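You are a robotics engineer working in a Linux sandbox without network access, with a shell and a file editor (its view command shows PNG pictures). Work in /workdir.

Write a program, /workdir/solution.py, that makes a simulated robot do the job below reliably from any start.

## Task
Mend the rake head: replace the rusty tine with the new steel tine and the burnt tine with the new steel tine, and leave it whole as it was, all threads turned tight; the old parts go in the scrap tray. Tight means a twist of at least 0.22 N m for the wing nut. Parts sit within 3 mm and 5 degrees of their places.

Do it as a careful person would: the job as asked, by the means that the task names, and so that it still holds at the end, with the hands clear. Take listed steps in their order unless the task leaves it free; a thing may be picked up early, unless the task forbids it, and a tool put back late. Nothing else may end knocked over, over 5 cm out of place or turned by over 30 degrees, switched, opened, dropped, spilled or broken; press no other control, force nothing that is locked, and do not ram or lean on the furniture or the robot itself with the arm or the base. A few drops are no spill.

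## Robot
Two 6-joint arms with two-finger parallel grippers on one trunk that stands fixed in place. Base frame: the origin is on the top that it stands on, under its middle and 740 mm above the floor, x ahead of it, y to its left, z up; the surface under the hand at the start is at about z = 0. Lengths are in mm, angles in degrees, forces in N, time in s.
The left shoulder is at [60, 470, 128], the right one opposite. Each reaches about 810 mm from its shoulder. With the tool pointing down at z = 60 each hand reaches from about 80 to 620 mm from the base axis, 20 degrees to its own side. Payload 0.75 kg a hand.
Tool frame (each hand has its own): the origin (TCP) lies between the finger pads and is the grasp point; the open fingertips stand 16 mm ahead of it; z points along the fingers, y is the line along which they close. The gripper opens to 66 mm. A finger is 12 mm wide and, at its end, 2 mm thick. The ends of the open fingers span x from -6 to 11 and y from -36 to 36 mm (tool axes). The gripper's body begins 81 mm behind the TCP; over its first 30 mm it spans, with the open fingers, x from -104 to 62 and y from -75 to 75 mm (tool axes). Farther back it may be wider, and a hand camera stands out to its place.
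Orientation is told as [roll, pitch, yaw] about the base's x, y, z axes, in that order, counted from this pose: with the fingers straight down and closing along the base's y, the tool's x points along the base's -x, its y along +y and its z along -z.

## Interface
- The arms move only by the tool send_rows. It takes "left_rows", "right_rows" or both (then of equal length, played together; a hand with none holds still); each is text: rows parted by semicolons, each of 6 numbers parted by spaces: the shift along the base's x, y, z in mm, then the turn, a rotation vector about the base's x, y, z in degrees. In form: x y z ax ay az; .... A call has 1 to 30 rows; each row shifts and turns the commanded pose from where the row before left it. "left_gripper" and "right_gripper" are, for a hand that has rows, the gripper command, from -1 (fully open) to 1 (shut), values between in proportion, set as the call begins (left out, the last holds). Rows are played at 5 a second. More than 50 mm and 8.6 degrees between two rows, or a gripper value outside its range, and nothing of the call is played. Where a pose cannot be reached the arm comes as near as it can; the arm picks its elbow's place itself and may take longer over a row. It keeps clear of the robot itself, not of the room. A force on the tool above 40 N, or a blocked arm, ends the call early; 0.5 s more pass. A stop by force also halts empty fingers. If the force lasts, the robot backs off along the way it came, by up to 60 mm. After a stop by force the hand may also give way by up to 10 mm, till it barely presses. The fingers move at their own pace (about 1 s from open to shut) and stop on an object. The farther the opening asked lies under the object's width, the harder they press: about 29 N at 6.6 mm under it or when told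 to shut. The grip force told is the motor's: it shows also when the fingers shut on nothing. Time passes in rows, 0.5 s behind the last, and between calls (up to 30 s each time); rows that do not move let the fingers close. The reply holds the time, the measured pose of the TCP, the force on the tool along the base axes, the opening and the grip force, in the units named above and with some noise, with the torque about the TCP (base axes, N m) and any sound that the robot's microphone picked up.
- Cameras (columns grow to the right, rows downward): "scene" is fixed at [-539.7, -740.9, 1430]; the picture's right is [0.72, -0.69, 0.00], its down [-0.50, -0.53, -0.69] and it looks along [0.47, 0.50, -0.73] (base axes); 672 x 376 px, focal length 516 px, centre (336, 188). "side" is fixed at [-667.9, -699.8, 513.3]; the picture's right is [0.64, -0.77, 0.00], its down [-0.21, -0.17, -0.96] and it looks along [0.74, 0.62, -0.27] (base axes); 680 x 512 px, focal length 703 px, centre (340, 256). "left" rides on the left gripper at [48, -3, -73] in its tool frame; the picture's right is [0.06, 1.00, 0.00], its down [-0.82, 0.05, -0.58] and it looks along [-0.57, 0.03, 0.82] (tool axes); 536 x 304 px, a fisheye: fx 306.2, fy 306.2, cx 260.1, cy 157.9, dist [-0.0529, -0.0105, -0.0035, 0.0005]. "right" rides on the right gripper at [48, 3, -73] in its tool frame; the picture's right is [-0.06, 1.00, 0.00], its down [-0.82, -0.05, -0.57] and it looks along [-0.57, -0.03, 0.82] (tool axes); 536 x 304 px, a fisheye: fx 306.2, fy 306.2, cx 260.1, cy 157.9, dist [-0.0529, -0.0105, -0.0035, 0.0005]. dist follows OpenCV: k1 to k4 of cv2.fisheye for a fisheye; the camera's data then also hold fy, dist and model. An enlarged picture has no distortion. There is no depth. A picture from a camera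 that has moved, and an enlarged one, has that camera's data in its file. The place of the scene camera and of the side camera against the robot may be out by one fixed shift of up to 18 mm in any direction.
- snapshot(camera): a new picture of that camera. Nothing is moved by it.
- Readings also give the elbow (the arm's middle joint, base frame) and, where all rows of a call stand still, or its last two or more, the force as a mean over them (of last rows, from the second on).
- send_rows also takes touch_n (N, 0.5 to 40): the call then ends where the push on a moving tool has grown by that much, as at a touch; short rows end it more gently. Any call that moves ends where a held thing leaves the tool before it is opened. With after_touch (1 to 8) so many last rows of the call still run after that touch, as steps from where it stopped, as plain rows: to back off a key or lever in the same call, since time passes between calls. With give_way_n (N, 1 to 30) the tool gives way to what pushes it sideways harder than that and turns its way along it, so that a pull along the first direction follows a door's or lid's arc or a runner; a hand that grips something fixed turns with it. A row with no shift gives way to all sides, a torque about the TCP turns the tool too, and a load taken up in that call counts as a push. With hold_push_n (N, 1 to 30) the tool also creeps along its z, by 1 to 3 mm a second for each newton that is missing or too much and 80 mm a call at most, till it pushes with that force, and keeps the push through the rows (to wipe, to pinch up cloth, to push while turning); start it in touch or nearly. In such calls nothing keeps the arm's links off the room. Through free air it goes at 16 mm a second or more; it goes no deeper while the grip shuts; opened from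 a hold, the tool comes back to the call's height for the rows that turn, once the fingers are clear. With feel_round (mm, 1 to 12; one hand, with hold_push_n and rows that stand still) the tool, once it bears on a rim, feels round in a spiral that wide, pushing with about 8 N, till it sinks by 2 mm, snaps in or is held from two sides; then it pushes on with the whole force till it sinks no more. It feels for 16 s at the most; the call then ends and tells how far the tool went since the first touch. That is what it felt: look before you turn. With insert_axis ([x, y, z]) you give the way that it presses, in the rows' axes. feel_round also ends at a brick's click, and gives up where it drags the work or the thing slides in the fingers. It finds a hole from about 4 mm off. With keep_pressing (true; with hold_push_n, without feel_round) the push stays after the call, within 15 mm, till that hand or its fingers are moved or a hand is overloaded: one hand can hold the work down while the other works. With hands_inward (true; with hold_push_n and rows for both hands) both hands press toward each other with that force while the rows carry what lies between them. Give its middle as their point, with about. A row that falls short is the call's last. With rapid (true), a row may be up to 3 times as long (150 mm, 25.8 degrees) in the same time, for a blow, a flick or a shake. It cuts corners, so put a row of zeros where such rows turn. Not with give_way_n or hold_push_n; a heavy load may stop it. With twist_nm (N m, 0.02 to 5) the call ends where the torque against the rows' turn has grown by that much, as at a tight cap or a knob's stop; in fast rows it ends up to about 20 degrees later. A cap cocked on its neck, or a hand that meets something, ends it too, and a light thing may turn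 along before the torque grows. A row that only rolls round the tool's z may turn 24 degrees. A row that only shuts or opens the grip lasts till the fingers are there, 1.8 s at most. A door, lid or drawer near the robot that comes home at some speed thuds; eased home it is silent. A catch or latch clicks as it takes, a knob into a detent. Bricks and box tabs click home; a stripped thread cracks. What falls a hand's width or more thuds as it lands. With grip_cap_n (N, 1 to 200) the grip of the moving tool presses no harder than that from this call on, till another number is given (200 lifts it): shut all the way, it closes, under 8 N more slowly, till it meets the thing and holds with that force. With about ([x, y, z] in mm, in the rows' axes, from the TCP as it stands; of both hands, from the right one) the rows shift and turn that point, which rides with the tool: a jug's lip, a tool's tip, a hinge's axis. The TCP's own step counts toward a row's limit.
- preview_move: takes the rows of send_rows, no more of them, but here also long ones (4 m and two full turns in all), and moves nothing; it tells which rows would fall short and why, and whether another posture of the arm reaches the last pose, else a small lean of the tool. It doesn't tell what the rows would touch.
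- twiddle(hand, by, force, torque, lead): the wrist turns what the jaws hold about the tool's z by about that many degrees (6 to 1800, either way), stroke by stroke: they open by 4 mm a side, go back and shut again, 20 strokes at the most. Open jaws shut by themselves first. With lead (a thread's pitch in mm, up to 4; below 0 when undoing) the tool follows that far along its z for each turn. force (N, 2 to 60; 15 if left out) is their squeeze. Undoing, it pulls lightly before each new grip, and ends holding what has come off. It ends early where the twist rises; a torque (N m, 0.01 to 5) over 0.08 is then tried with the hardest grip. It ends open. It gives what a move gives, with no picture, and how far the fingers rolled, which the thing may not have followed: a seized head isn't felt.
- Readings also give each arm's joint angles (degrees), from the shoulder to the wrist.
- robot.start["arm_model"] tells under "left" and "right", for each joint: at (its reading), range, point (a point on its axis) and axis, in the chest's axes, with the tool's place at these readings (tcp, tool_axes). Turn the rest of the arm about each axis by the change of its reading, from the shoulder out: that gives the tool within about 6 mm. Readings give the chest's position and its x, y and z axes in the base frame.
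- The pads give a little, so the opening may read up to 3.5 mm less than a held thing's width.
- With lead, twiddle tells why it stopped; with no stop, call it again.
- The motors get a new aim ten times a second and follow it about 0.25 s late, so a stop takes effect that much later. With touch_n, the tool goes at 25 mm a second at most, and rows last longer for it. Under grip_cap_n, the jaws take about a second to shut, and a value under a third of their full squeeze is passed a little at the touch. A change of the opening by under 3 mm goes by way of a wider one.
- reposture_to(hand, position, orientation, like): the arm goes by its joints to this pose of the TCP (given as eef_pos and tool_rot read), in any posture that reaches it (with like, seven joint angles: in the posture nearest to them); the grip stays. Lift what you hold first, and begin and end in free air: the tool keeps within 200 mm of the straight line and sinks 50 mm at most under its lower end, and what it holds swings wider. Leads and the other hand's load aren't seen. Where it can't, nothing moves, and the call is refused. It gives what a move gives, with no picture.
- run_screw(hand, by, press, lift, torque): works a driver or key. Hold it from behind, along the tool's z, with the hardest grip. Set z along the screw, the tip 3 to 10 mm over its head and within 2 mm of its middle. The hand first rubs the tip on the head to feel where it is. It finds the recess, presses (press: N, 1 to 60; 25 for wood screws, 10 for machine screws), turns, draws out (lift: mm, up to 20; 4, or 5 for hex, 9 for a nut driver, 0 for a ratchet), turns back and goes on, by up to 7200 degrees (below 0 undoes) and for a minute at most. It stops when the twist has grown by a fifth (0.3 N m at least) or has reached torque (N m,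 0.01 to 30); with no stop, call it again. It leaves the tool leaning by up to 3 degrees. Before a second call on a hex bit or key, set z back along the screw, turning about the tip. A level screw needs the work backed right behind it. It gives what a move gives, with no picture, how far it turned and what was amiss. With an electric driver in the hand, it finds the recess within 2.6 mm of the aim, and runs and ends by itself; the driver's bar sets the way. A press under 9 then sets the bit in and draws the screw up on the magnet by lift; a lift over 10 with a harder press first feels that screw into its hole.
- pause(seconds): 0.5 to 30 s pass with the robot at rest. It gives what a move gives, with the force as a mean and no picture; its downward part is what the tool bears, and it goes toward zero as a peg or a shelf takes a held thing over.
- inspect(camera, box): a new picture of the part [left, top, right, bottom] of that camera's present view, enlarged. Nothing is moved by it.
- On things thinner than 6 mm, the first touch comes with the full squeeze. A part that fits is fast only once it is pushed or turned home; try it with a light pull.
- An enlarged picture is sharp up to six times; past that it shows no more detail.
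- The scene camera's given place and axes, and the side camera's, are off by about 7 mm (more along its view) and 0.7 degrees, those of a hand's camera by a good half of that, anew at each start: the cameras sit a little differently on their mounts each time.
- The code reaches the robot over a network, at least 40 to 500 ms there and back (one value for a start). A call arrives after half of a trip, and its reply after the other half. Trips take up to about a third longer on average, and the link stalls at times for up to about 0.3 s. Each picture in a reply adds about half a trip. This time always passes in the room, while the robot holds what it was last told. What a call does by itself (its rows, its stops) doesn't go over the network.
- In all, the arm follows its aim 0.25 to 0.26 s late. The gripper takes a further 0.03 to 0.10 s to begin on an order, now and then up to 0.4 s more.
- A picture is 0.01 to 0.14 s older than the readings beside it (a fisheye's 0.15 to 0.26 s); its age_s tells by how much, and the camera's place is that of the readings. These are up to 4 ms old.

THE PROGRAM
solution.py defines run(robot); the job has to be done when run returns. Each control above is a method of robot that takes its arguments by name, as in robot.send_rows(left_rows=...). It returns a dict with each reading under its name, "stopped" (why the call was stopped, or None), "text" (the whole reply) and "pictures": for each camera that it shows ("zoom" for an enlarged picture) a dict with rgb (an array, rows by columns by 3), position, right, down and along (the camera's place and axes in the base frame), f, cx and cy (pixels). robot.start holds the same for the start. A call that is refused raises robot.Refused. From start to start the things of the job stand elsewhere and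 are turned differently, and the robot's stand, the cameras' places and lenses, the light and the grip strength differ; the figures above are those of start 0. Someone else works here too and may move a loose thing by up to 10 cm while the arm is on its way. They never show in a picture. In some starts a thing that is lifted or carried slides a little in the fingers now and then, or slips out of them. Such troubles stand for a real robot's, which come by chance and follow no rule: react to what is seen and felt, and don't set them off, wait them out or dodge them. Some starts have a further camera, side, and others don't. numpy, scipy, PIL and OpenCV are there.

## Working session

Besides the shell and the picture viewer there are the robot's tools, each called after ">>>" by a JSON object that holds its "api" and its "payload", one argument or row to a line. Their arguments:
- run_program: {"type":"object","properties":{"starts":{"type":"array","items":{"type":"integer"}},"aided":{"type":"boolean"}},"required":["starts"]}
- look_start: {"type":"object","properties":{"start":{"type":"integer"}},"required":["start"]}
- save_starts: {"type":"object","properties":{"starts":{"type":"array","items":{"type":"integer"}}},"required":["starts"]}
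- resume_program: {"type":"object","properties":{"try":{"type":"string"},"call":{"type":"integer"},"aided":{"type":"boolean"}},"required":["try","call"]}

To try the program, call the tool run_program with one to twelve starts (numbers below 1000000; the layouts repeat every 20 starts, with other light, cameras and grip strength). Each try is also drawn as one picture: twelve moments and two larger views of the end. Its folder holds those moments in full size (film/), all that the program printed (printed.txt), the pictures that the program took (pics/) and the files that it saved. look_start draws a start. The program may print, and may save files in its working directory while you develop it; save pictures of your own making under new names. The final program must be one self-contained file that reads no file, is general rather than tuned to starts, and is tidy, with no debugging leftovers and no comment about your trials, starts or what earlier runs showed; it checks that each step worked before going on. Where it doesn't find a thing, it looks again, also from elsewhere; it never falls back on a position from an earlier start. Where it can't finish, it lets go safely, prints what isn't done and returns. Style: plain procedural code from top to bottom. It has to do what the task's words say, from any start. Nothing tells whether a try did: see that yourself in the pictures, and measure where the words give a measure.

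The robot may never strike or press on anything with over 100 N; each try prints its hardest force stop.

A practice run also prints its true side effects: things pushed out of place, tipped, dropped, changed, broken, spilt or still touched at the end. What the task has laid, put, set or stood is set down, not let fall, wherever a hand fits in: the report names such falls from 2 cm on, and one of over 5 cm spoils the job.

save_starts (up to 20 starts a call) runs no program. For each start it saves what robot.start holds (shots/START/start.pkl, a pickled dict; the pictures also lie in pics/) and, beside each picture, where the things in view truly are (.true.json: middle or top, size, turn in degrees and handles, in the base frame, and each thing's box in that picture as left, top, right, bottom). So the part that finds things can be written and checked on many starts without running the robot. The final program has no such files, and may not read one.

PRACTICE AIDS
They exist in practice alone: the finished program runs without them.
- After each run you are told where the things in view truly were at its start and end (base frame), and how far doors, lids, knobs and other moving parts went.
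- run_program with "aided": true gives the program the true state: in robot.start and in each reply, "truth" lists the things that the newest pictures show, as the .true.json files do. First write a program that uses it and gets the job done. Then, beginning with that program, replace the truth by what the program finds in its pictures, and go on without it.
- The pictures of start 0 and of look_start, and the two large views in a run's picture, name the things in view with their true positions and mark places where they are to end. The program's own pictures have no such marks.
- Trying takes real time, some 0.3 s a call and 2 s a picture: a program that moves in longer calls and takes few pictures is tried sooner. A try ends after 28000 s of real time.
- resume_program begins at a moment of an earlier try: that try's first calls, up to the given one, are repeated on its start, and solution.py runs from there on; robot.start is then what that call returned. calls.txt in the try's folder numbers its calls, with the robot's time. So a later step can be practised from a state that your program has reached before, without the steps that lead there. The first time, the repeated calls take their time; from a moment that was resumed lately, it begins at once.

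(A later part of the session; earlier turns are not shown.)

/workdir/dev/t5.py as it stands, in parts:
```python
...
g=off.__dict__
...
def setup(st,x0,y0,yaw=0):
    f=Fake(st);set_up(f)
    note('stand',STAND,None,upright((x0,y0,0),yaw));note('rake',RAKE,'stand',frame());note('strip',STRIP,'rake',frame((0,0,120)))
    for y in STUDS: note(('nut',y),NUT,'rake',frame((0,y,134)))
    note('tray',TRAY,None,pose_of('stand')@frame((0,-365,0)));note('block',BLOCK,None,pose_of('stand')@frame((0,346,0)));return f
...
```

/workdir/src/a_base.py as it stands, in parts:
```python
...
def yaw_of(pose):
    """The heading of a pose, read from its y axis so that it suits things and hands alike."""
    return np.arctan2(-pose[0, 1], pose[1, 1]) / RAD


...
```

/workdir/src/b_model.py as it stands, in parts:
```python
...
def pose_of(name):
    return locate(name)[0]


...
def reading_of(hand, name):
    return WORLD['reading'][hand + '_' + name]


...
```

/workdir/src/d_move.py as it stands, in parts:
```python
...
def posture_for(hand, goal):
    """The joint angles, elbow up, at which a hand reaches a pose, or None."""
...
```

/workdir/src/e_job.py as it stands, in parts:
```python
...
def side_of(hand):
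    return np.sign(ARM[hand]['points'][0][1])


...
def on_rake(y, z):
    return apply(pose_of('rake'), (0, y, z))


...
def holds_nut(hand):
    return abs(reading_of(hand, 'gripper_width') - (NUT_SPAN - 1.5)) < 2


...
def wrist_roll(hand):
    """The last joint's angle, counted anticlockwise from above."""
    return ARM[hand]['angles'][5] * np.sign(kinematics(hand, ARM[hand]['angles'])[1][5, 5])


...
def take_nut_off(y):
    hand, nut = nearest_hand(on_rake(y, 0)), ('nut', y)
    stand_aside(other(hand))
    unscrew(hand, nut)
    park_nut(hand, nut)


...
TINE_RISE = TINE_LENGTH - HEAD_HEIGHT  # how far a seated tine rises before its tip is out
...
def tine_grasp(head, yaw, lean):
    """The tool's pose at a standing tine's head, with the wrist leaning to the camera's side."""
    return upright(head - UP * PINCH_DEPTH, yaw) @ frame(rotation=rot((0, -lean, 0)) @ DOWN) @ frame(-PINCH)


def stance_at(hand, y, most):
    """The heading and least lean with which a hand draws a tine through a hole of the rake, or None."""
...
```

```bash
cd /workdir && cat src/e_job.py src/y_run.py
```

```text
# ---------------------------------------------------------------- the job: getting one's bearings

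def side_of(hand):
    return np.sign(ARM[hand]['points'][0][1])


def other(hand):
    return HANDS[1 - HANDS.index(hand)]


def nearest_hand(point):
    return min(HANDS, key=lambda hand: norm((point - ARM[hand]['points'][0])[:2]))


def pointing_down(position, yaw=0.):
    return upright(position, yaw) @ frame(rotation=DOWN)


def on_rake(y, z):
    return apply(pose_of('rake'), (0, y, z))


def stand_aside(hand):
    """Takes a hand up to its own side, out of the other's way."""
    goal = pointing_down((260, 340 * side_of(hand), 290))
    if norm(gap(pose_of(hand), goal)[:3]) > 30:
        travel(hand, goal)


def lookouts(hand):
    """Views of the table from one high place after another."""
    for x, y, yaw in ((190, 220, 0), (230, 120, 0), (260, 400, 0), (280, 300, -90), (280, 250, 90), (330, 250, 180)):
        if y < 200:
            stand_aside(other(hand))
        travel(hand, pointing_down((x, y * side_of(hand), 315), yaw * side_of(hand)))
        yield take(hand)


def find_rake(view):
    """Finds the whole rake on its stand in a hand's picture, and with it the errors of that hand."""
    before = WORLD['state'].copy(), WORLD['cov'].copy(), dict(THING)
    seen = search(view, 'stand', STAND, np.arange(-180, 180, 3))
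    if seen is None:
        return False
    if 'stand' not in THING:
        note('stand', STAND, None, seen, [50, 50, 0, 0, 0, 20])
        note('rake', RAKE, 'stand', frame(), [.7, .7, .1, 0, 0, .1])
        note('strip', STRIP, 'rake', frame(UP * STRIP_SEAT), [.4, .4, .1, 0, 0, .1])
        for y in STUDS:
            note(('nut', y), NUT, 'rake', frame((0, y, NUT_SEAT)))
    sighted(view, 'stand', seen)
    if fit(view, ['stand', 'rake', 'strip'], needed=['stand', 'strip']):
        return True
    WORLD['state'], WORLD['cov'] = before[:2]
    THING.clear()
    THING.update(before[2])
    return False


def sight_fingers(view):
    """Finds how the camera sits on its hand from the fingertips in its picture."""
    note('fingers', fingers(reading_of(view['hand'], 'gripper_width')), view['hand'], frame())
    good = fit(view, ['fingers'], needed=['fingers'])
    del THING['fingers']
    return good


def find_others(view):
    if 'tray' not in THING:
        find(view, 'tray', TRAY, np.arange(-90, 90, 6))
    if 'block' not in THING and find(view, 'block', BLOCK, np.arange(-90, 90, 6)):
        if not fit(view, ['block'], needed=['block']):
            del THING['block']


def survey():
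    """Finds the rake with each hand's camera, and the tray and the block of new tines with either."""
    for hand in HANDS:
        for view in lookouts(hand):
            if sight_fingers(view) and find_rake(view):
                find_others(view)
                break
        else:
            require(False, 'the %s hand does not see the rake' % hand)
    for hand in HANDS:
        views = lookouts(hand)
        while not ('tray' in THING and 'block' in THING) and (view := next(views, None)):
            fit(view, ['stand', 'rake', 'strip'])
            find_others(view)
    require('tray' in THING and 'block' in THING, 'the scrap tray or the new tines are not to be seen')


# ---------------------------------------------------------------- the job: holding things

def carried_to(hand, name, goal):
    """The tool's pose that puts the thing in the hand at a goal."""
    return goal @ inverse(pose_of(name)) @ pose_of(hand)


def best_pose(hand, poses, leave_out=(), lift=40):
    """Of some poses for the tool, the first that it reaches with the most room round it, or None."""
    load, bodies = load_of(hand), obstacles(hand, [*leave_out, other(hand) + ' body'])
    poses = [pose for pose in poses if posture_for(hand, pose) is not None and posture_for(hand, raised(pose, lift)) is not None]
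    return max(poses, key=lambda pose: min(20, distance_to(bodies, apply(pose, load)).min()), default=None)


def nearest_roll(hand, poses):
    """The poses in the order of how little the wrist is rolled in them."""
    postures = [(posture_for(hand, pose), pose) for pose in poses]
    return [pose for angles, pose in sorted((p for p in postures if p[0] is not None), key=lambda p: abs(p[0][5]))]


def set_down(hand, name, goal, opening):
    """Lowers the thing in the hand till it bears on its place, lets go and lifts the hand off."""
    tool = carried_to(hand, name, goal)
    settle(hand, raised(tool, 10), tolerance=1.5)
    move(hand, raised(tool, -5), speed=4)
    grip(hand, opening)
    note(name, THING[name]['shape'], None, upright(pose_of(name)[:3, 3] * [1, 1, 0], yaw_of(pose_of(name))))
    move(hand, raised(pose_of(hand), 45))


# ---------------------------------------------------------------- the job: the wing nuts

NUT_OPEN = 54     # the opening that clears the wings
NUT_GRIP = 18     # the TCP's height over the nut's foot
THREAD = 8.3      # how far a nut rises before it is off the thread


def nut_grasp(nut, flipped=0):
    pose = pose_of(nut)
    return pointing_down(pose[:3, 3] + UP * NUT_GRIP, yaw_of(pose) + 180 * flipped)


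def nearest_nut_grasp(hand, nut):
    return min((nut_grasp(nut, k) for k in (0, 1)), key=lambda pose: norm(gap(pose_of(hand), pose)[3:]))


def spot_nut(view, nut, spread):
    """Pinpoints an upright nut near its noted pose, trying all headings if need be."""
    thing = dict(THING[nut])
    if pinpoint(view, nut, [*spread, 0, 0, 8]) > .42:
        return True
    trials = []
    for yaw in range(0, 180, 30):
        note(nut, NUT, thing['on'], thing['pose'] @ upright((0, 0, 0), yaw))
        trials.append((pinpoint(view, nut, [*spread, 0, 0, 12]), THING[nut]['pose']))
    score, pose = max(trials, key=lambda trial: trial[0])
    note(nut, NUT, thing['on'], pose if score > .42 else thing['pose'])
    return score > .42


def holds_nut(hand):
    return abs(reading_of(hand, 'gripper_width') - (NUT_SPAN - 1.5)) < 2


def reach_round_nut(hand, nut, flipped):
    """Brings the open jaws from above to either side of a nut's wing tips."""
    travel(hand, raised(nut_grasp(nut, flipped), 35), **jaws(hand, NUT_OPEN))
    require(spot_nut(look(hand), nut, [2, 2, 1]), 'a wing nut is not where it was')
    settle(hand, raised(nearest_nut_grasp(hand, nut), 28), tolerance=1.5)
    move(hand, nearest_nut_grasp(hand, nut), speed=7)
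    centre_on_nut(hand, nut)


def centre_on_nut(hand, nut):
    require(spot_nut(look(hand), nut, [1.2, 1.2, 1.2]), 'the wing nut does not show between the jaws')
    settle(hand, nearest_nut_grasp(hand, nut))


def wrist_roll(hand):
    """The last joint's angle, counted anticlockwise from above."""
    return ARM[hand]['angles'][5] * np.sign(kinematics(hand, ARM[hand]['angles'])[1][5, 5])


def stroke(hand, nut, way, **options):
    """Grips a nut and turns it as far as the wrist's quarter turn that way; returns why it stopped, or None."""
    before = wrist_roll(hand)
    degrees = way * 90 - before
    stopped = roll(hand, degrees, 0, 2, PITCH * degrees / 360, **options)
    turned = wrist_roll(hand) - before
    THING[nut]['pose'] = THING[nut]['pose'] @ upright(UP * PITCH * turned / 360, turned)
    return stopped


def swing_back(hand, way):
    roll(hand, -way * 180, NUT_OPEN, 1)


def nut_height(nut):
    return THING[nut]['pose'][2, 3] - NUT_SEAT


def unscrew(hand, nut):
    """Turns a nut off its stud and lifts it clear."""
    rolls = [(posture_for(hand, nut_grasp(nut, k)), k) for k in (0, 1)]
    sign = np.sign(kinematics(hand, ARM[hand]['angles'])[1][5, 5])
    reach_round_nut(hand, nut, min((abs(angles[5] * sign + 60), k) for angles, k in rolls if angles is not None)[1])
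    strokes_left = int(THREAD / PITCH * 2) + 1
    for count in range(1, 40):
        stroke(hand, nut, 1)
        held = holds_nut(hand)
        strokes_left -= held
        if held and strokes_left <= 0:
            if lift_nut(hand, nut):
                return
            strokes_left = 2
        swing_back(hand, 1)
        if count % 3 == 1 or not held or strokes_left <= 2:
            loosen('rake', [.3, .3, .05, 0, 0, .05])
            centre_on_nut(hand, nut)
    require(False, 'a wing nut does not come off')


def lift_nut(hand, nut):
    """Pulls lightly at a nut and lifts it if it is off the thread; else leaves the hand where it was."""
    start = pose_of(hand)
    move(hand, raised(start, 9), speed=4)
    if pose_of(hand)[2, 3] - start[2, 3] < 5:
        move(hand, start, speed=5)
        return False
    move(hand, raised(start, 32), speed=8)
    note(nut, NUT, hand, frame(UP * NUT_GRIP, DOWN))
    require(see_held_nut(look(hand), nut), 'the wing nut has left the jaws')
    return True


def see_held_nut(view, nut):
    return holds_nut(view['hand']) and pinpoint(view, nut, [1.5, .5, 2.5, 2, 6, 6], 7) > .42


def find_parked_nut(hand, nut):
    grasp = best_pose(hand, nearest_roll(hand, [nut_grasp(nut, k) for k in (0, 1)]), [nut])
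    require(grasp is not None, 'a wing nut is out of reach')
    return int(norm(gap(grasp, nut_grasp(nut))) > 90)


def pick_up_nut(hand, nut):
    reach_round_nut(hand, nut, find_parked_nut(hand, nut))
    grip(hand, 0)
    require(holds_nut(hand), 'the jaws missed a wing nut')
    note(nut, NUT, hand, frame(UP * NUT_GRIP, DOWN))
    move(hand, raised(pose_of(hand), 40))
    require(see_held_nut(look(hand), nut), 'the wing nut has left the jaws')


def slip_nut_over(hand, nut, y):
    """Brings the nut in the hand over a stud and lowers it onto the start of the thread."""
    poses = [pointing_down(on_rake(y, STUD_TOP + 24 + NUT_GRIP), yaw) for yaw in range(0, 360, 15)]
    sign = np.sign(kinematics(hand, ARM[hand]['angles'])[1][5, 5])
    rolls = [(abs(angles[5] * sign - 110), k) for k, pose in enumerate(poses) if (angles := posture_for(hand, pose)) is not None]
    require(rolls, 'a stud is out of reach')
    travel(hand, poses[min(rolls)[1]])
    yaw = yaw_of(pose_of(nut))
    at = lambda height: carried_to(hand, nut, upright(on_rake(y, STUD_TOP + height), yaw))
    for _ in range(4):
        for _ in range(2):
            view = look(hand)
            require(see_held_nut(view, nut), 'the wing nut has left the jaws')
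            anchor(view, 'rake', STUD, (0, y, STUD_TOP))
            settle(hand, at(22), THING[nut]['pose'][:3, 3], 1)
        settle(hand, at(5), THING[nut]['pose'][:3, 3], .4)
        move(hand, at(-12), speed=3)
        see_held_nut(look(hand), nut)
        if pose_of(nut)[2, 3] < on_rake(y, STUD_TOP - 2.5)[2]:
            note(nut, NUT, 'rake', upright((0, y, STUD_TOP - 6), yaw_of(pose_of(nut)) - yaw_of(pose_of('rake'))))
            return
        move(hand, at(22), speed=8)
    require(False, 'a wing nut does not go onto its stud')


def twist_of(hand):
    return reading_of(hand, 'wrist_torque')[2]


def screw_down(hand, nut):
    """Turns a nut down its stud and tight."""
    idle = []
    for count in range(1, 30):
        if stroke(hand, nut, -1, twist_nm=.13):
            break
        idle.append(twist_of(hand))
        swing_back(hand, -1)
        if count % 3 == 1 or not holds_nut(hand):
            centre_on_nut(hand, nut)
    else:
        require(False, 'a wing nut does not go down its stud')
    friction_twist = np.median(idle) if idle else .1
    twists = []
    while len(twists) < 2 or np.mean(twists[-2:]) < .31:
        require(len(twists) < 25 and holds_nut(hand), 'a wing nut does not come tight')
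        roll(hand, -3, 0, 0)
        twists.append(twist_of(hand) - friction_twist)
    grip(hand, NUT_OPEN)
    move(hand, raised(pose_of(hand), 35))
    require(spot_nut(look(hand), nut, [1, 1, 1.5]) and abs(nut_height(nut)) < 2, 'a wing nut is not down on the strip')


def put_nut_on(y):
    hand, nut = nearest_hand(on_rake(y, 0)), ('nut', y)
    stand_aside(other(hand))
    pick_up_nut(hand, nut)
    slip_nut_over(hand, nut, y)
    screw_down(hand, nut)


def strip_place():
    """Where the strip is to lie meanwhile: alongside the rake, on the side away from its socket."""
    return upright(apply(pose_of('stand'), (-115, 0, 0)), yaw_of(pose_of('stand')))


def park_nut(hand, nut):
    """Stands the nut in the hand on the nearest roomy spot of the table."""
    bodies = [*obstacles(hand, [other(hand) + ' body']), (inverse(strip_place()), STRIP['boxes'])]
    places = table_grid(0, 20).reshape(-1, 3)
    span = norm((places - ARM[hand]['points'][0])[:, :2])
    places = places[(span > 220) & (span < 470) & (places[:, 0] > 70) & (places[:, 0] < pose_of('stand')[0, 3] - 60)]
    room = distance_to(bodies, places)
    place = places[np.argmax(room.clip(0, 75) - .02 * norm(places - pose_of(nut)[:3, 3]))]
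    tool = best_pose(hand, nearest_roll(hand, [pointing_down(place + UP * NUT_GRIP, yaw) for yaw in range(0, 360, 45)]))
    require(tool is not None, 'there is no room to put a wing nut down')
    travel(hand, raised(tool, 40))
    require(see_held_nut(look(hand), nut), 'the wing nut has left the jaws')
    set_down(hand, nut, upright(place, yaw_of(pose_of(nut))), NUT_OPEN)
    require(spot_nut(look(hand), nut, [2, 2, 2]), 'the wing nut does not stand where it was put')


def take_nut_off(y):
    hand, nut = nearest_hand(on_rake(y, 0)), ('nut', y)
    stand_aside(other(hand))
    unscrew(hand, nut)
    park_nut(hand, nut)


# ---------------------------------------------------------------- the job: the keeper strip

STRIP_OPEN = 46
STRIP_GRIP = 18.5  # the TCP's height over the strip's underside


def see_strip(hand):
    """Fits the strip by its edges and, along its length, by its middle hole or the stud in that."""
    view = look(hand, needed=['strip'])
    if view['good'] and THING['strip']['on'] == 'rake':
        anchor(view, 'rake', STUD, (0, 0, STUD_TOP), floor=NUT_SEAT)
    elif view['good']:
        anchor(view, 'strip', HOLE, (0, 0, STRIP_HEIGHT), 2.5)
    return view['good'] and view


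def grasp_strip(hand):
    """Grips the strip across its middle."""
    grasps = lambda: [pointing_down(apply(pose_of('strip'), UP * STRIP_GRIP), yaw_of(pose_of('strip')) + k) for k in (90, -90)]
    tool = best_pose(hand, nearest_roll(hand, grasps()), ['strip'])
    require(tool is not None, 'the keeper strip is out of reach')
    nearest = lambda: min(grasps(), key=lambda pose: norm(gap(tool, pose)))
    travel(hand, raised(tool, 40), **jaws(hand, STRIP_OPEN))
    require(see_strip(hand), 'the keeper strip is not where it was')
    settle(hand, raised(nearest(), 28), tolerance=1.5)
    move(hand, nearest(), speed=7)
    look(hand)
    settle(hand, nearest(), tolerance=.5)
    require(holds_strip(hand, grip(hand, 0)), 'the jaws missed the keeper strip')
    hand_over('strip', hand, [1, 1, 1, 1.5, 1.5, 1])


def holds_strip(hand, opening):
    return abs(opening - (STRIP_WIDTH - 1.5)) < 3


def take_strip_off():
    hand = nearest_hand(on_rake(0, 0))
    stand_aside(other(hand))
    loosen('strip', [.5, .5, 0, 0, 0, .15])
    grasp_strip(hand)
    move(hand, raised(pose_of(hand), 42), speed=6)
    require(see_strip(hand), 'the keeper strip has left the jaws')
    travel(hand, carried_to(hand, 'strip', raised(strip_place(), 40)), speed=20)
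    loosen('strip', [.5, .5, .5, 1, .5, .3])
    require(see_strip(hand), 'the keeper strip has left the jaws')
    set_down(hand, 'strip', strip_place(), STRIP_OPEN)
    loosen('strip', [2, 2, 0, 0, 0, 1])
    require(see_strip(hand), 'the keeper strip does not lie where it was put')


def put_strip_on():
    hand = nearest_hand(on_rake(0, 0))
    stand_aside(other(hand))
    loosen('strip', [2, 2, 0, 0, 0, 1])
    grasp_strip(hand)
    move(hand, raised(pose_of(hand), 45))
    require(see_strip(hand), 'the keeper strip has left the jaws')
    half_turn = 180 * round((yaw_of(pose_of('strip')) - yaw_of(pose_of('rake'))) / 180)
    at = lambda x, y, z, yaw=0: carried_to(hand, 'strip', pose_of('rake') @ upright((x, y, z), yaw + half_turn))
    travel(hand, at(-45, 0, STUD_TOP + 12), speed=20)
    for x, y, yaw in ((0, 0, 0), (0, 0, 0), (0, 0, .5), (0, 0, -.5), (1.5, 0, 0), (-1.5, 0, 0)):
        settle(hand, at(-45, 0, STUD_TOP + 12), tolerance=1.5)
        loosen('strip', [.5, .5, .5, 1, .5, .3])
        loosen('rake', [.4, .4, .05, 0, 0, .08])
        view = see_strip(hand)
        require(view, 'the keeper strip has left the jaws')
        anchor(view, 'rake', STUD, (0, 0, STUD_TOP))
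        settle(hand, at(x, y, STUD_TOP + 12, yaw), tolerance=1)
        see_strip(hand)
        settle(hand, at(x, y, STUD_TOP + 6, yaw), tolerance=.3)
        move(hand, at(x, y, STUD_TOP - 14, yaw), speed=3)
        if pose_of('strip')[2, 3] < STUD_TOP - 7:
            break
        move(hand, at(x, y, STUD_TOP + 12, yaw), speed=6)
    else:
        require(False, 'the keeper strip does not go over the studs')
    move(hand, at(0, 0, STRIP_SEAT - 5), speed=4)
    grip(hand, STRIP_OPEN)
    note('strip', STRIP, 'rake', frame(UP * STRIP_SEAT), [.5, .5, 2, .5, .5, .15])
    move(hand, raised(pose_of(hand), 45))
    require(see_strip(hand) and abs(pose_of('strip')[2, 3] - STRIP_SEAT) < 2.5, 'the keeper strip is not down on the tines')
    note('strip', STRIP, 'rake', frame(UP * STRIP_SEAT), [.5, .5, .1, 0, 0, .15])


# ---------------------------------------------------------------- the job: the tines

TINE_OPEN = 28
TINE_RISE = TINE_LENGTH - HEAD_HEIGHT  # how far a seated tine rises before its tip is out
PINCH = np.array([3.3, 0, 11])         # where in the tool's frame a tine's axis is held,
PINCH_DEPTH = 4                        # ... that far below the top of its head


def tine_grasp(head, yaw, lean):
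    """The tool's pose at a standing tine's head, with the wrist leaning to the camera's side."""
    return upright(head - UP * PINCH_DEPTH, yaw) @ frame(rotation=rot((0, -lean, 0)) @ DOWN) @ frame(-PINCH)


def stance_at(hand, y, most):
    """The heading and least lean with which a hand draws a tine through a hole of the rake, or None."""
    for lean in range(0, most + 1, 3):
        for yaw in yaw_of(pose_of('rake')) + np.array([-90, 90]) * side_of(hand):
            poses = [tine_grasp(on_rake(y, STRIP_SEAT + rise), yaw, lean) for rise in (0, TINE_RISE + 16)]
            if all(posture_for(hand, pose) is not None for pose in poses):
                return yaw, lean
    return None


def look_down_on(hand, point, height):
    """A picture from above a point, or from as near to that as the hand reaches."""
    towards = unit((ARM[hand]['points'][0] - point) * [1, 1, 0])
    poses = (pointing_down(point * [1, 1, 0] + towards * back + UP * height) for back in range(0, 400, 20))
    travel(hand, next(pose for pose in poses if posture_for(hand, raised(pose, 10)) is not None))
    return look(hand)


def head_colours():
    """The colour of each tine's head, from the picture that sees it from most nearly above."""
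    best = {y: (0, None) for y in TINE_HOLES}
    disc = np.array([[(x, y, 0) for x in range(-3, 4)] for y in range(-3, 4)])
    for hand in HANDS:
        stand_aside(other(hand))
        middle = max((on_rake(y, 0) for y in (-100, 100)), key=lambda point: point[1] * side_of(hand))
        view = look_down_on(hand, middle - (15, 0, 0), 250)
        for y in TINE_HOLES:
            pixels = project(view, on_rake(y, STRIP_SEAT) + disc)
            steepness = unit(view['pose'][:3, 3] - on_rake(y, STRIP_SEAT))[2]
            if (pixels > 0).all() and (pixels < view['size'] - 1).all() and steepness > best[y][0]:
                best[y] = steepness, np.median(sample(view['rgb'], pixels), (0, 1))
    return {y: colour for y, (_, colour) in best.items() if colour is not None}


def find_bad_tines():
    """The holes of the rusty tine and of the burnt one."""
    colours = head_colours()
    burnt = min(colours, key=lambda y: colours[y].mean())
    rusty = max((y for y in colours if y != burnt), key=lambda y: chroma(colours[y]) @ (1, -1))
    return rusty, burnt


def holds_tine(hand):
    return abs(reading_of(hand, 'gripper_width') - (HEAD_WIDTH - 1)) < 3


def pinch_tine(hand, name, yaw, lean, floor):
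    """Grips the head of a standing tine."""
    grasp = lambda: tine_grasp(pose_of(name)[:3, 3], yaw, lean)
    travel(hand, raised(grasp(), 45), **jaws(hand, TINE_OPEN))
    look(hand)
    settle(hand, raised(grasp(), 22), PINCH, 1.2)
    view = look(hand)
    if THING[name]['on'] == 'block':
        require(pinpoint(view, name, [2, 2, 1, 0, 0, 0], floor=floor) > .35, 'a new tine is not where it was')
    move(hand, grasp(), speed=6)
    settle(hand, grasp(), PINCH)
    grip(hand, 0)
    require(holds_tine(hand), 'the jaws missed a tine')
    note(name, TINE, hand, inverse(grasp()) @ upright(pose_of(name)[:3, 3], yaw))


def draw_tine(hand, name, rise):
    """Draws the tine in the hand straight up out of its hole."""
    start = pose_of(hand)
    move(hand, raised(start, rise), speed=7)
    require(holds_tine(hand) and pose_of(hand)[2, 3] > start[2, 3] + rise - 6, 'a tine does not come out')


def pull_from_rake(hand, name, y):
    stance = stance_at(hand, y, 36)
    require(stance, 'a tine is out of reach')
    stand_aside(other(hand))
    note(name, TINE, 'rake', frame((0, y, STRIP_SEAT)))
    pinch_tine(hand, name, *stance, BEAM_TOP)
    draw_tine(hand, name, TINE_RISE + 14)
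    loosen('rake', [.5, .5, .05, 0, 0, .1])
    look(hand)


def lay_in_tray(hand, name, aside):
    """Stands the tine's tip on the tray's floor and lowers its head, so that it turns in the jaws till it lies."""
    pivot, length, floor = np.array([3.5, 0, 14.5]), TINE_LENGTH - 8, 4
    axis = -THING[name]['pose'][:3, 2]
    held = np.arctan2(axis[0], axis[2]) / RAD
    first = max(35, held)

    def arc(yaw):
        spot = upright(pose_of('tray')[:3, 3], yaw)
        return [spot @ frame((-47 + length * np.sin(slant * RAD), aside, floor + length * np.cos(slant * RAD)),
                             rot((0, (first - held) * (87 - slant) / (87 - first), 0)) @ DOWN) @ frame(-pivot)
                for slant in np.linspace(first, 87, 7)]

    hand_over(name, None)
    last = best_pose(hand, nearest_roll(hand, [arc(yaw_of(pose_of('tray')) + k)[-1] for k in range(0, 360, 90)]), [name, 'tray'], 100)
    hand_over(name, hand)
    require(last is not None, 'the scrap tray is out of reach')
    poses = arc(yaw_of(last))
    travel(hand, raised(poses[0], 45))
    look(hand)
    settle(hand, raised(poses[0], 12), tolerance=2)
    require(holds_tine(hand), 'an old tine has left the jaws')
    move(hand, *poses, speed=7)
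    look(hand)
    grip(hand, TINE_OPEN)
    del THING[name]
    move(hand, raised(pose_of(hand), 90), speed=20)
    look(hand)


def take_from_block(hand, name, lean, yaw):
    """Draws one of the new tines out of the block."""
    stand_aside(other(hand))
    loosen('block', [2, 2, 0, 0, 0, 1])
    view = look_down_on(hand, pose_of('block')[:3, 3] - (20, 0, 0), 225)
    trials = []
    for x, y in ((-25, -28), (-25, 28), (25, -28), (25, 28)):
        note(name, TINE, 'block', frame((x, y, 127)))
        trials.append((pinpoint(view, name, [1.5, 1.5, 1, 0, 0, 0], floor=75), THING[name]['pose']))
    score, pose = max(trials, key=lambda trial: trial[0])
    note(name, TINE, 'block', pose)
    pinch_tine(hand, name, yaw, lean, 75)
    draw_tine(hand, name, 55)


def see_held_tine(view, name):
    return holds_tine(view['hand']) and pinpoint(view, name, [1, .5, 1.5, 1, 2.5, 0], 7) > .3


def insert_tine(hand, name, y, yaw):
    """Threads the tine in the hand through a hole of the rake, seats it and lets go."""
    at = lambda rise: carried_to(hand, name, upright(on_rake(y, STRIP_SEAT + rise), yaw))
    tip = lambda: apply(THING[name]['pose'], -UP * TINE_LENGTH)
    travel(hand, at(TINE_RISE + 13))
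    for _ in range(2):
        view = look(hand)
        see_held_tine(view, name)
        anchor(view, 'rake', HOLE, (0, y, BEAM_TOP))
        take(hand, on_rake(y, BEAM_TOP + 45), 200)
        settle(hand, at(TINE_RISE + 9), tip())
    move(hand, at(TINE_RISE - 22), speed=4)
    look(hand)
    move(hand, at(-4), speed=7)
    look(hand)
    grip(hand, TINE_OPEN)
    del THING[name]
    move(hand, raised(pose_of(hand), 45))
    look(hand)


def scrap_tine(y, aside):
    hand = nearest_hand(pose_of('tray')[:3, 3])
    pull_from_rake(hand, 'old tine', y)
    lay_in_tray(hand, 'old tine', aside)


def fit_new_tine(y, by_way_of):
    """Puts a new tine into a hole; where the block's hand is too far from that, the other hand passes it on."""
    hand = nearest_hand(pose_of('block')[:3, 3])
    if not stance_at(hand, y, 12):
        pull_from_rake(other(hand), 'new tine', by_way_of)
        insert_tine(other(hand), 'new tine', y, stance_at(other(hand), y, 12)[0])
        y = by_way_of
    yaw, lean = stance_at(hand, y, 12)
    take_from_block(hand, 'new tine', lean, yaw)
    insert_tine(hand, 'new tine', y, yaw)


def run(robot):
    set_up(robot)
    survey()
    for y in STUDS:
        take_nut_off(y)
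    take_strip_off()
    rusty, burnt = find_bad_tines()
    scrap_tine(rusty, -22)
    fit_new_tine(rusty, None)
    scrap_tine(burnt, 22)
    fit_new_tine(burnt, rusty)
    put_strip_on()
    for y in STUDS:
        put_nut_on(y)
    for hand in HANDS:
        stand_aside(hand)
```

```bash
cd /workdir && cat dev/build.sh dev/top.txt dev/harness.py dev/t5.py dev/off.py
```

```text
#!/bin/bash
# build.sh final | build.sh dev [resume.pkl|-] [extra.py]
cd /workdir
cat src/[a-y]*.py > solution.py
if [ "$1" != final ]; then
  if [ -n "$2" ] && [ "$2" != - ]; then echo -e "\nRESUME = '$(realpath $2)'" >> solution.py; else echo -e "\nRESUME = None" >> solution.py; fi
  echo "TOP = '$(cat dev/top.txt)'.split()" >> solution.py
  [ -n "$3" ] && cat $3 >> solution.py
  cat dev/harness.py >> solution.py
fi
python3 -m py_compile solution.py && wc -l solution.py
survey take_nut_off take_strip_off find_bad_tines scrap_tine fit_new_tine put_strip_on put_nut_on


# ======================= development harness =======================
import os, pickle, time, traceback, functools
np.set_printoptions(suppress=True, linewidth=220, precision=2)
_T = open('trace.txt', 'w', buffering=1); _D = dict(depth=0, calls=0, log=[], step=0, skip=0, t0=time.time(), pic=0)
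def _f(v):
    if isinstance(v, np.ndarray) and v.shape == (4, 4): return '<%.1f %.1f %.1f y%.1f t%.1f>' % (*v[:3, 3], yaw_of(v), min(tilt_of(v), 180 - tilt_of(v)))
    if isinstance(v, dict): return 'view%s' % v.get('n', '') if 'rgb' in v else '{}'
    if isinstance(v, float): return '%.2f' % v
    if isinstance(v, (list, tuple)): return '[%s]' % ','.join(map(_f, v)) if len(v) < 8 else '[%d]' % len(v)
    return str(v)[:90]
def tr(*a): _T.write('%4d ' % _D['calls'] + ' ' * _D['depth'] + ' '.join(x if isinstance(x, str) else _f(x) for x in a) + '\n')
class _Proxy:
    def __init__(s, r): s.r = r; s.start = r.start; s.Refused = r.Refused
    def __getattr__(s, n):
        def f(**k):
            r = getattr(s.r, n)(**k); _D['calls'] += 1
            _D['log'].append(dict(name=n, args=k, n=_D['calls'], r={a: b for a, b in r.items() if a not in ('pictures',)}))
            if r.get('stopped'): tr('STOP', r['stopped'][:110])
            for key in r:
                if 'sound' in key or 'heard' in key or 'microphone' in key: tr('SOUND', key, str(r[key]))
            return r
        return f
def _overlay(v, names=()):
    im = v.get('im')
    if im is None: im = v['im'] = cv2.resize(v['rgb'].clip(0, 255).astype(np.uint8), None, fx=v['sc'], fy=v['sc'], interpolation=cv2.INTER_CUBIC)
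    def dot(p, col): q = np.round((p + .5) * v['sc'] - .5).astype(int).clip(-9, 9999); cv2.rectangle(im, tuple(q.tolist()), tuple(q.tolist()), col, -1)
    if not names:
        for n, (local, normal, seen, found, reach) in v.get('matches', {}).items():
            px = project(v, apply(pose_of(n), local))
            for p, f, e in zip(px, found, np.abs(((seen - px) * normal).sum(1))): dot(p, (0, 255, 0) if f and e < 1.5 else (255, 255, 0) if f else (255, 0, 0))
    for n in names:
        T = pose_of(n); c = THING[n]['shape']['contour']; P = apply(T, c[:, :3]); f = (c[:, 6:9] @ T[:3, :3].T * unit(v['pose'][:3, 3] - P)).sum(1)
        for p in project(v, P[(f > c[:, 9]) & (f < c[:, 10])]): dot(p, (255, 0, 255))
    cv2.imwrite('v%04d.jpg' % v['n'], im[..., ::-1], [1, 88])
def _state(): return dict(world={k: v for k, v in WORLD.items() if k != 'robot'}, arm=ARM, thing=THING)
def _wrap(name, after=None, quiet=False):
    f = globals().get(name)
    if f is None: return
    def g(*a, **k):
        if not quiet: tr(name, *a, *['%s=%s' % (x, _f(y)) for x, y in k.items()])
        pre = pose_of(a[0]['hand']) if name == 'fit' else None
        _D['depth'] += 1
        try: r = f(*a, **k)
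        finally: _D['depth'] -= 1
        if after: after(r, a, k, pre)
        return r
    globals()[name] = g
def _a_take(r, a, k, pre):
    r['n'] = _D['calls']; r['sc'] = 2 if r['dist'] is not None else 1
    pickle.dump(dict(_state(), view=dict(r, rgb=r['rgb'].astype(np.uint8))), open('s%04d.pkl' % r['n'], 'wb'))
def _a_fit(r, a, k, pre):
    v = a[0]; tr('fit', v, r, gap(pre, pose_of(v['hand'])), ' '.join('%s %.2f' % (n, s) for n, s in v['share'].items())); _overlay(v)
def _a_pin(r, a, k, pre):
    p = THING[a[1]]['pose']; on = THING[a[1]]['on']
    tr('pin', a[0], a[1], float(r), 'on', str(on), p[:3, 3], rotvec(p[:3, :3] @ (DOWN if p[2, 2] < 0 else np.eye(3))))
    if r > .35: _overlay(a[0], [a[1]])
def _hs(h): return 'F%s Tz%.2f w%.1f' % (np.array(reading_of(h, 'force')), reading_of(h, 'wrist_torque')[2], reading_of(h, 'gripper_width'))
def _a_go(r, a, k, pre):
    goal = [x for x in a[1:] if isinstance(x, np.ndarray) and x.shape == (4, 4)][-1]; tr(' = off', gap(goal, pose_of(a[0])), _hs(a[0]))
def _a_follow(r, a, k, pre): _D['log'][-1].update(target=a[1][-1], before=a[1][-2] if len(a[1]) > 1 else None, got=true_angles(a[0]), lag=lag_of(a[0]), fric=friction(a[0], ARM[a[0]]['angles']), lever=levers(a[0], ARM[a[0]]['angles']), hand=a[0])
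_wrap('take', _a_take, True); _wrap('fit', _a_fit, True); _wrap('pinpoint', _a_pin, True); _wrap('follow', _a_follow, True)
for _n in ('move', 'settle', 'travel'): _wrap(_n, _a_go)
for _n in ('roll', 'grip'): _wrap(_n, lambda r, a, k, pre: tr(_f(a[1]), pose_of(a[0]), _hs(a[0])), True)
_wrap('search', lambda r, a, k, pre: tr('search', a[1], r if r is not None else 'None'), True)
def _top(name):
    f = globals().get(name)
    if f is None: return
    def g(*a, **k):
        if _D['depth']: return f(*a, **k)
        _D['step'] += 1
        if _D['step'] <= _D['skip']: return _D['results'][_D['step']]
        tr('==== step', _D['step'], name, *a, 'real %.0f' % (time.time() - _D['t0'])); _D['depth'] += 1
        try: r = f(*a, **k)
        finally: _D['depth'] -= 1
        _D.setdefault('results', {})[_D['step']] = r
        pickle.dump(dict(_state(), step=_D['step'], calls=_D['calls'], results=_D['results']), open('ck%02d_%d.pkl' % (_D['step'], _D['calls']), 'wb'))
        return r
    globals()[name] = g
for _n in TOP: _top(_n)
_run, _set_up = run, set_up
def set_up(robot):
    if RESUME is None: return _set_up(robot)
    c = pickle.load(open(RESUME, 'rb')); WORLD.update(c['world'], robot=robot); ARM.update(c['arm']); THING.update(c['thing'])
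    _D.update(skip=c['step'], calls=c['calls'], results=c['results'])
    for n, t in THING.items():
        for s in ('STAND', 'RAKE', 'STRIP', 'NUT', 'TINE', 'BLOCK', 'TRAY', 'HAND', 'TRUNK'):
            if t['shape']['boxes'].shape == globals()[s]['boxes'].shape and np.allclose(t['shape']['boxes'], globals()[s]['boxes'], atol=1.5): t['shape'] = globals()[s]
def run(robot):
    try:
        _run(_Proxy(robot))
        if 'extra' in globals(): extra()
    except Exception:
        tr(traceback.format_exc()); print(traceback.format_exc()[-500:])
    finally:
        tr('END real %.0f' % (time.time() - _D['t0'])); pickle.dump(_D['log'], open('log.pkl', 'wb'))
# kinematic dry run: perfect robot, perfect sight, to catch plain errors and planning failures
from off import *
import off,traceback
g=off.__dict__
class Fake:
    def __init__(s,st): s.start=pickle.load(open(f'/workdir/shots/{st}/start.pkl','rb'));s.r=dict(s.start);s.n=0;s.rows=0;s.tw=0
    def send_rows(s,**k):
        h='left' if 'left_rows' in k else 'right';T=ARM[h]['command'].copy();q=ARM[h]['angles'];r=dict(s.r,stopped=None);s.n+=1
        for row in k[h+'_rows'].split(';'):
            v=np.array(row.split(),float);s.rows+=1
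            assert norm(v[:3])<=50 and (norm(v[3:])<=8.6 or (norm(v[3:])<=24 and norm(np.cross(unit(v[3:]),T[:3,2]))<.01)),v
            T=frame(T[:3,3]+v[:3],rot(v[3:])@T[:3,:3]);q=angles_for(h,T,q);assert q is not None and (q>ARM[h]['limits'][:,0]).all() and (q<ARM[h]['limits'][:,1]).all(),q
        r[h+'_eef_pos']=T[:3,3];r[h+'_tool_rot']=Rotation.from_matrix(T[:3,:3]@DOWN).as_euler('xyz',degrees=True);r[h+'_joint angles']=np.insert(q,2,0)
        if h+'_gripper' in k:
            w=33*(1-k[h+'_gripper']);o=s.r[h+'_gripper_width'];r[h+'_gripper_width']=w if w>1 else {54:38.5,46:28.5,28:12}.get(round(o),o)
        if 'twist_nm' in k:
            s.tw+=1
            if s.tw%4==0: r['stopped']='the torque grew'
        r[h+'_wrist_torque']=[0,0,.1 if 'twist_nm' in k else .5]
        s.r=r;return r
def setup(st,x0,y0,yaw=0):
    f=Fake(st);set_up(f)
    note('stand',STAND,None,upright((x0,y0,0),yaw));note('rake',RAKE,'stand',frame());note('strip',STRIP,'rake',frame((0,0,120)))
    for y in STUDS: note(('nut',y),NUT,'rake',frame((0,y,134)))
    note('tray',TRAY,None,pose_of('stand')@frame((0,-365,0)));note('block',BLOCK,None,pose_of('stand')@frame((0,346,0)));return f
g.update(take=lambda h,*a,**k:dict(hand=h),look=lambda h,*a,**k:dict(hand=h,good=True),pinpoint=lambda *a,**k:.6,anchor=lambda *a,**k:True,find=lambda *a,**k:True,fit=lambda *a,**k:True,survey=lambda:[travel(h,pointing_down((190,220*side_of(h),315))) for h in HANDS],set_up=lambda r:None)
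def fb():
    for h in HANDS: stand_aside(other(h));look_down_on(h,on_rake(100*side_of(h),0)-(15,0,0),250)
    return -20,-100
g['find_bad_tines']=fb
g['nut_height']=lambda n:0
if __name__=='__main__':
  for st,x0,y0 in [(0,310,100),(4,310,0),(5,260,100),(6,260,50),(7,310,150),(11,260,0),(14,260,150)][int(sys.argv[1]):int(sys.argv[2])]:
    f=setup(st,x0,y0);t=time.time()
    print(x0,y0,[(h,y,stance_at(h,y,36)) for h in HANDS for y in(-20,-100)])
    try: off.run(f);print('ok',f.n,f.rows,round(time.time()-t))
    except Exception: print(''.join(traceback.format_exc().splitlines(True)[-12:]))
"offline helpers: load the program's parts and old pictures"
import sys,glob,json,pickle,types,time
for _f in sorted(glob.glob('/workdir/src/[a-y]*.py')): exec(compile(open(_f).read(),_f,'exec'))
np.set_printoptions(suppress=True,linewidth=200,precision=2)
def loadpic(f):
    c=json.load(open(f[:-4]+'.json'));c['rgb']=cv2.imread(f)[...,::-1].copy();return c
def begin(st):
    s=pickle.load(open(f'/workdir/shots/{st}/start.pkl','rb'));set_up(types.SimpleNamespace(start=s));return s
def oldpics(d):
    L=pickle.load(open(d+'/log.pkl','rb'));fs=[f for f in sorted(glob.glob(d+'/pics/*.png')) if '000_' not in f]
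    E=[e for e in L if e['r']['pics']];assert len(E)==len(fs),(len(E),len(fs))
    return [(f,e['args'].get('camera'),e['last']) for f,e in zip(fs,E)]
def oldview(f,h,r):
    WORLD['reading']=r;set_read_pose(h,read_pose(r,h),np.array(r[h+'_joint angles'])[JOINTS]);return view_of(h,loadpic(f))
def ortho(v,T,z,half,step=.1,gain=1.3):
    g=np.arange(-half,half+1e-6,step);P=np.stack(np.broadcast_arrays(g[:,None],g[None,:],z),-1)
    im=(sample(v['rgb'],project(v,apply(T,P)))*gain).clip(0,255).astype(np.uint8).copy()
    for k in range(-int(half)//5*5,int(half)+1,5):
        i=int(round((k+half)/step))
        if 0<=i<len(g): im[i,::6]=(255,255,0) if k else (255,0,0);im[::6,i]=(255,255,0) if k else (255,0,0)
    return im
def overlay(v,sc=1,names=None):
    im=cv2.resize(v['rgb'].clip(0,255).astype(np.uint8),None,fx=sc,fy=sc,interpolation=cv2.INTER_CUBIC)
    for n,(local,normal,seen,found,reach) in v.get('matches',{}).items():
        px=project(v,apply(pose_of(n),local));e=np.abs(((seen-px)*normal).sum(1))
        for p,f,ee in zip(px,found,e):
            q=np.round((p+.5)*sc-.5).astype(int)
            cv2.rectangle(im,tuple(q.tolist()),tuple((q+(sc>1 or v['dist'] is None)).tolist()),(0,255,0) if f and ee<1.5 else (255,255,0) if f else (255,0,0),-1)
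    return im
def sheet(ims,cols,out,labels=None):
    h=max(i.shape[0] for i in ims);w=max(i.shape[1] for i in ims);W=np.zeros((h*((len(ims)+cols-1)//cols),w*cols,3),np.uint8)
    for k,i in enumerate(ims):
        i=i.copy()
        if labels: cv2.putText(i,str(labels[k]),(2,12),0,.42,(255,255,0),1,cv2.LINE_AA)
        W[k//cols*h:k//cols*h+i.shape[0],k%cols*w:k%cols*w+i.shape[1]]=i
    cv2.imwrite('/workdir/pics/'+out,W[...,::-1])
def contour_on(im,v,name,col=(255,255,0),sc=1):
    T=pose_of(name);c=THING[name]['shape']['contour'];P=apply(T,c[:,:3]);f=(c[:,6:9]@T[:3,:3].T*unit(v['pose'][:3,3]-P)).sum(1)
    for p in project(v,P[(f>c[:,9])&(f<c[:,10])]):
        q=np.round((p+.5)*sc-.5).astype(int);cv2.rectangle(im,tuple(q.tolist()),tuple((q+1).tolist()),col,-1)
    return im
```

View /workdir/start0/pics/000_side.png

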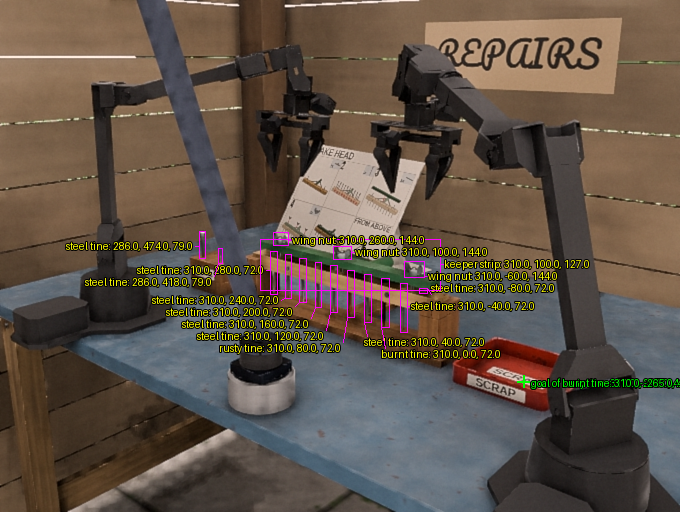

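```bash
cd /workdir/dev && cat > t6.py <<'E'
from t5 import *
f=setup(4,310,0)
g['survey']()
o=g['stroke']
def st(h,n,w,**k):
    r=o(h,n,w,**k);print('stroke',round(wrist_roll(h)),reading_of(h,'gripper_width'),holds_nut(h),ARM[h]['angles']);return r
g['stroke']=st
o2=g['lift_nut']
def ln(h,n):
    r=o2(h,n);print('lift',r);return r
g['lift_nut']=ln
try:
  for y in STUDS: print(y);take_nut_off(y)
except Exception as e: print(e)
E
python3 t6.py | awk 'NR<6||/lift/||NR%8==0' | head -40
```

```text
-160
stroke 90 38.5 True [ 50.87   9.53  93.52   0.09  77.66 -89.96]
stroke 90 38.5 True [ 50.87   9.51  93.43   0.09  77.77 -89.96]
stroke 90 38.5 True [ 50.87   9.48  93.35   0.09  77.88 -89.96]
stroke 90 38.5 True [ 50.87   9.45  93.26   0.09  78.   -89.95]
stroke 90 38.5 True [ 50.87   9.38  92.99   0.09  78.34 -89.95]
lift True
stroke 90 38.5 True [62.23 37.99 45.77  0.05 95.7  89.99]
lift False
lift False
lift False
stroke 90 38.5 True [62.23 38.31 43.63  0.05 97.52 89.99]
lift False
lift False
lift False
stroke 90 38.5 True [62.23 38.47 42.74  0.05 98.24 89.99]
lift False
lift False
lift False
lift False
lift False
stroke 90 38.5 True [62.23 38.88 40.67  0.05 99.9  89.99]
lift False
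lift False
```

```bash
cd /workdir && python3 - <<'E'
import re
p='src/e_job.py';s=open(p).read()
old=s[s.index("def stance_at"):s.index("def look_down_on")]
new='''def stance_at(hand, y, most):
    """The heading and least lean with which a hand draws a tine through a hole of the rake, or None."""
    along = yaw_of(pose_of('rake')) - 90 * side_of(hand)
    outward = on_rake(y, 0) - ARM[hand]['points'][0]
    slant = (np.arctan2(outward[1], outward[0]) / RAD - along + 90) % 180 - 90
    for lean in range(0, most + 1, 2):
        for yaw in along + np.clip(slant, -25, 25) + np.array([0, 180]):
            poses = [tine_grasp(on_rake(y, STRIP_SEAT + rise), yaw, lean) for rise in (0, TINE_RISE + 16)]
            if all(posture_for(hand, pose) is not None for pose in poses):
                return yaw, lean
    return None


'''
s=s.replace(old,new).replace("stance_at(hand, y, 36)","stance_at(hand, y, 42)")
open(p,'w').write(s)
E
cd dev && cat > t6.py <<'E'
from t5 import *
for st,x0,y0 in [(0,310,100),(4,310,0),(5,260,100),(6,260,50),(7,310,150),(11,260,0),(14,260,150)]:
    f=setup(st,x0,y0)
    print(x0,y0,[(h,y,np.round(stance_at(h,y,46) or 0).tolist()) for h in HANDS for y in(-20,-100)])
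print(ARM['right']['limits'],ARM['right']['points'],ARM['right']['zero'])
E
python3 t6.py
```

```text
310 100 [('left', -20, [-65.0, 0.0]), ('left', -100, [-65.0, 6.0]), ('right', -20, [66.0, 24.0]), ('right', -100, [65.0, 6.0])]
310 0 [('left', -20, [-65.0, 10.0]), ('left', -100, [-66.0, 28.0]), ('right', -20, [65.0, 0.0]), ('right', -100, [65.0, 0.0])]
260 100 [('left', -20, [-65.0, 0.0]), ('left', -100, [-67.0, 0.0]), ('right', -20, [70.0, 18.0]), ('right', -100, [67.0, 0.0])]
260 50 [('left', -20, [-66.0, 0.0]), ('left', -100, [-69.0, 12.0]), ('right', -20, [68.0, 6.0]), ('right', -100, [65.0, 0.0])]
310 150 [('left', -20, [-65.0, 0.0]), ('left', -100, [-65.0, 0.0]), ('right', -20, [67.0, 34.0]), ('right', -100, [65.0, 16.0])]
260 0 [('left', -20, [-68.0, 4.0]), ('left', -100, [-71.0, 24.0]), ('right', -20, [66.0, 0.0]), ('right', -100, [65.0, 0.0])]
260 150 [('left', -20, [-65.0, 0.0]), ('left', -100, [-65.0, 0.0]), ('right', -20, [72.0, 30.0]), ('right', -100, [69.0, 12.0])]
[[-175.  175.]
 [-104.   70.]
 [   2.  178.]
 [-175.  175.]
 [-105.  126.]
 [-175.  175.]] [[  60.1 -469.9   79.8]
 [  60.1 -469.9  127.8]
 [ 106.5 -469.7  430.2]
 [ 302.5 -469.   470.1]
 [ 400.4 -468.7  490.1]
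 [ 398.4 -468.7  385.4]] [  0.21  -2.5   80.98  -0.01 102.64   0.26]
```

```bash
cd /workdir && dev/build.sh dev
```

```text
1560 solution.py
```

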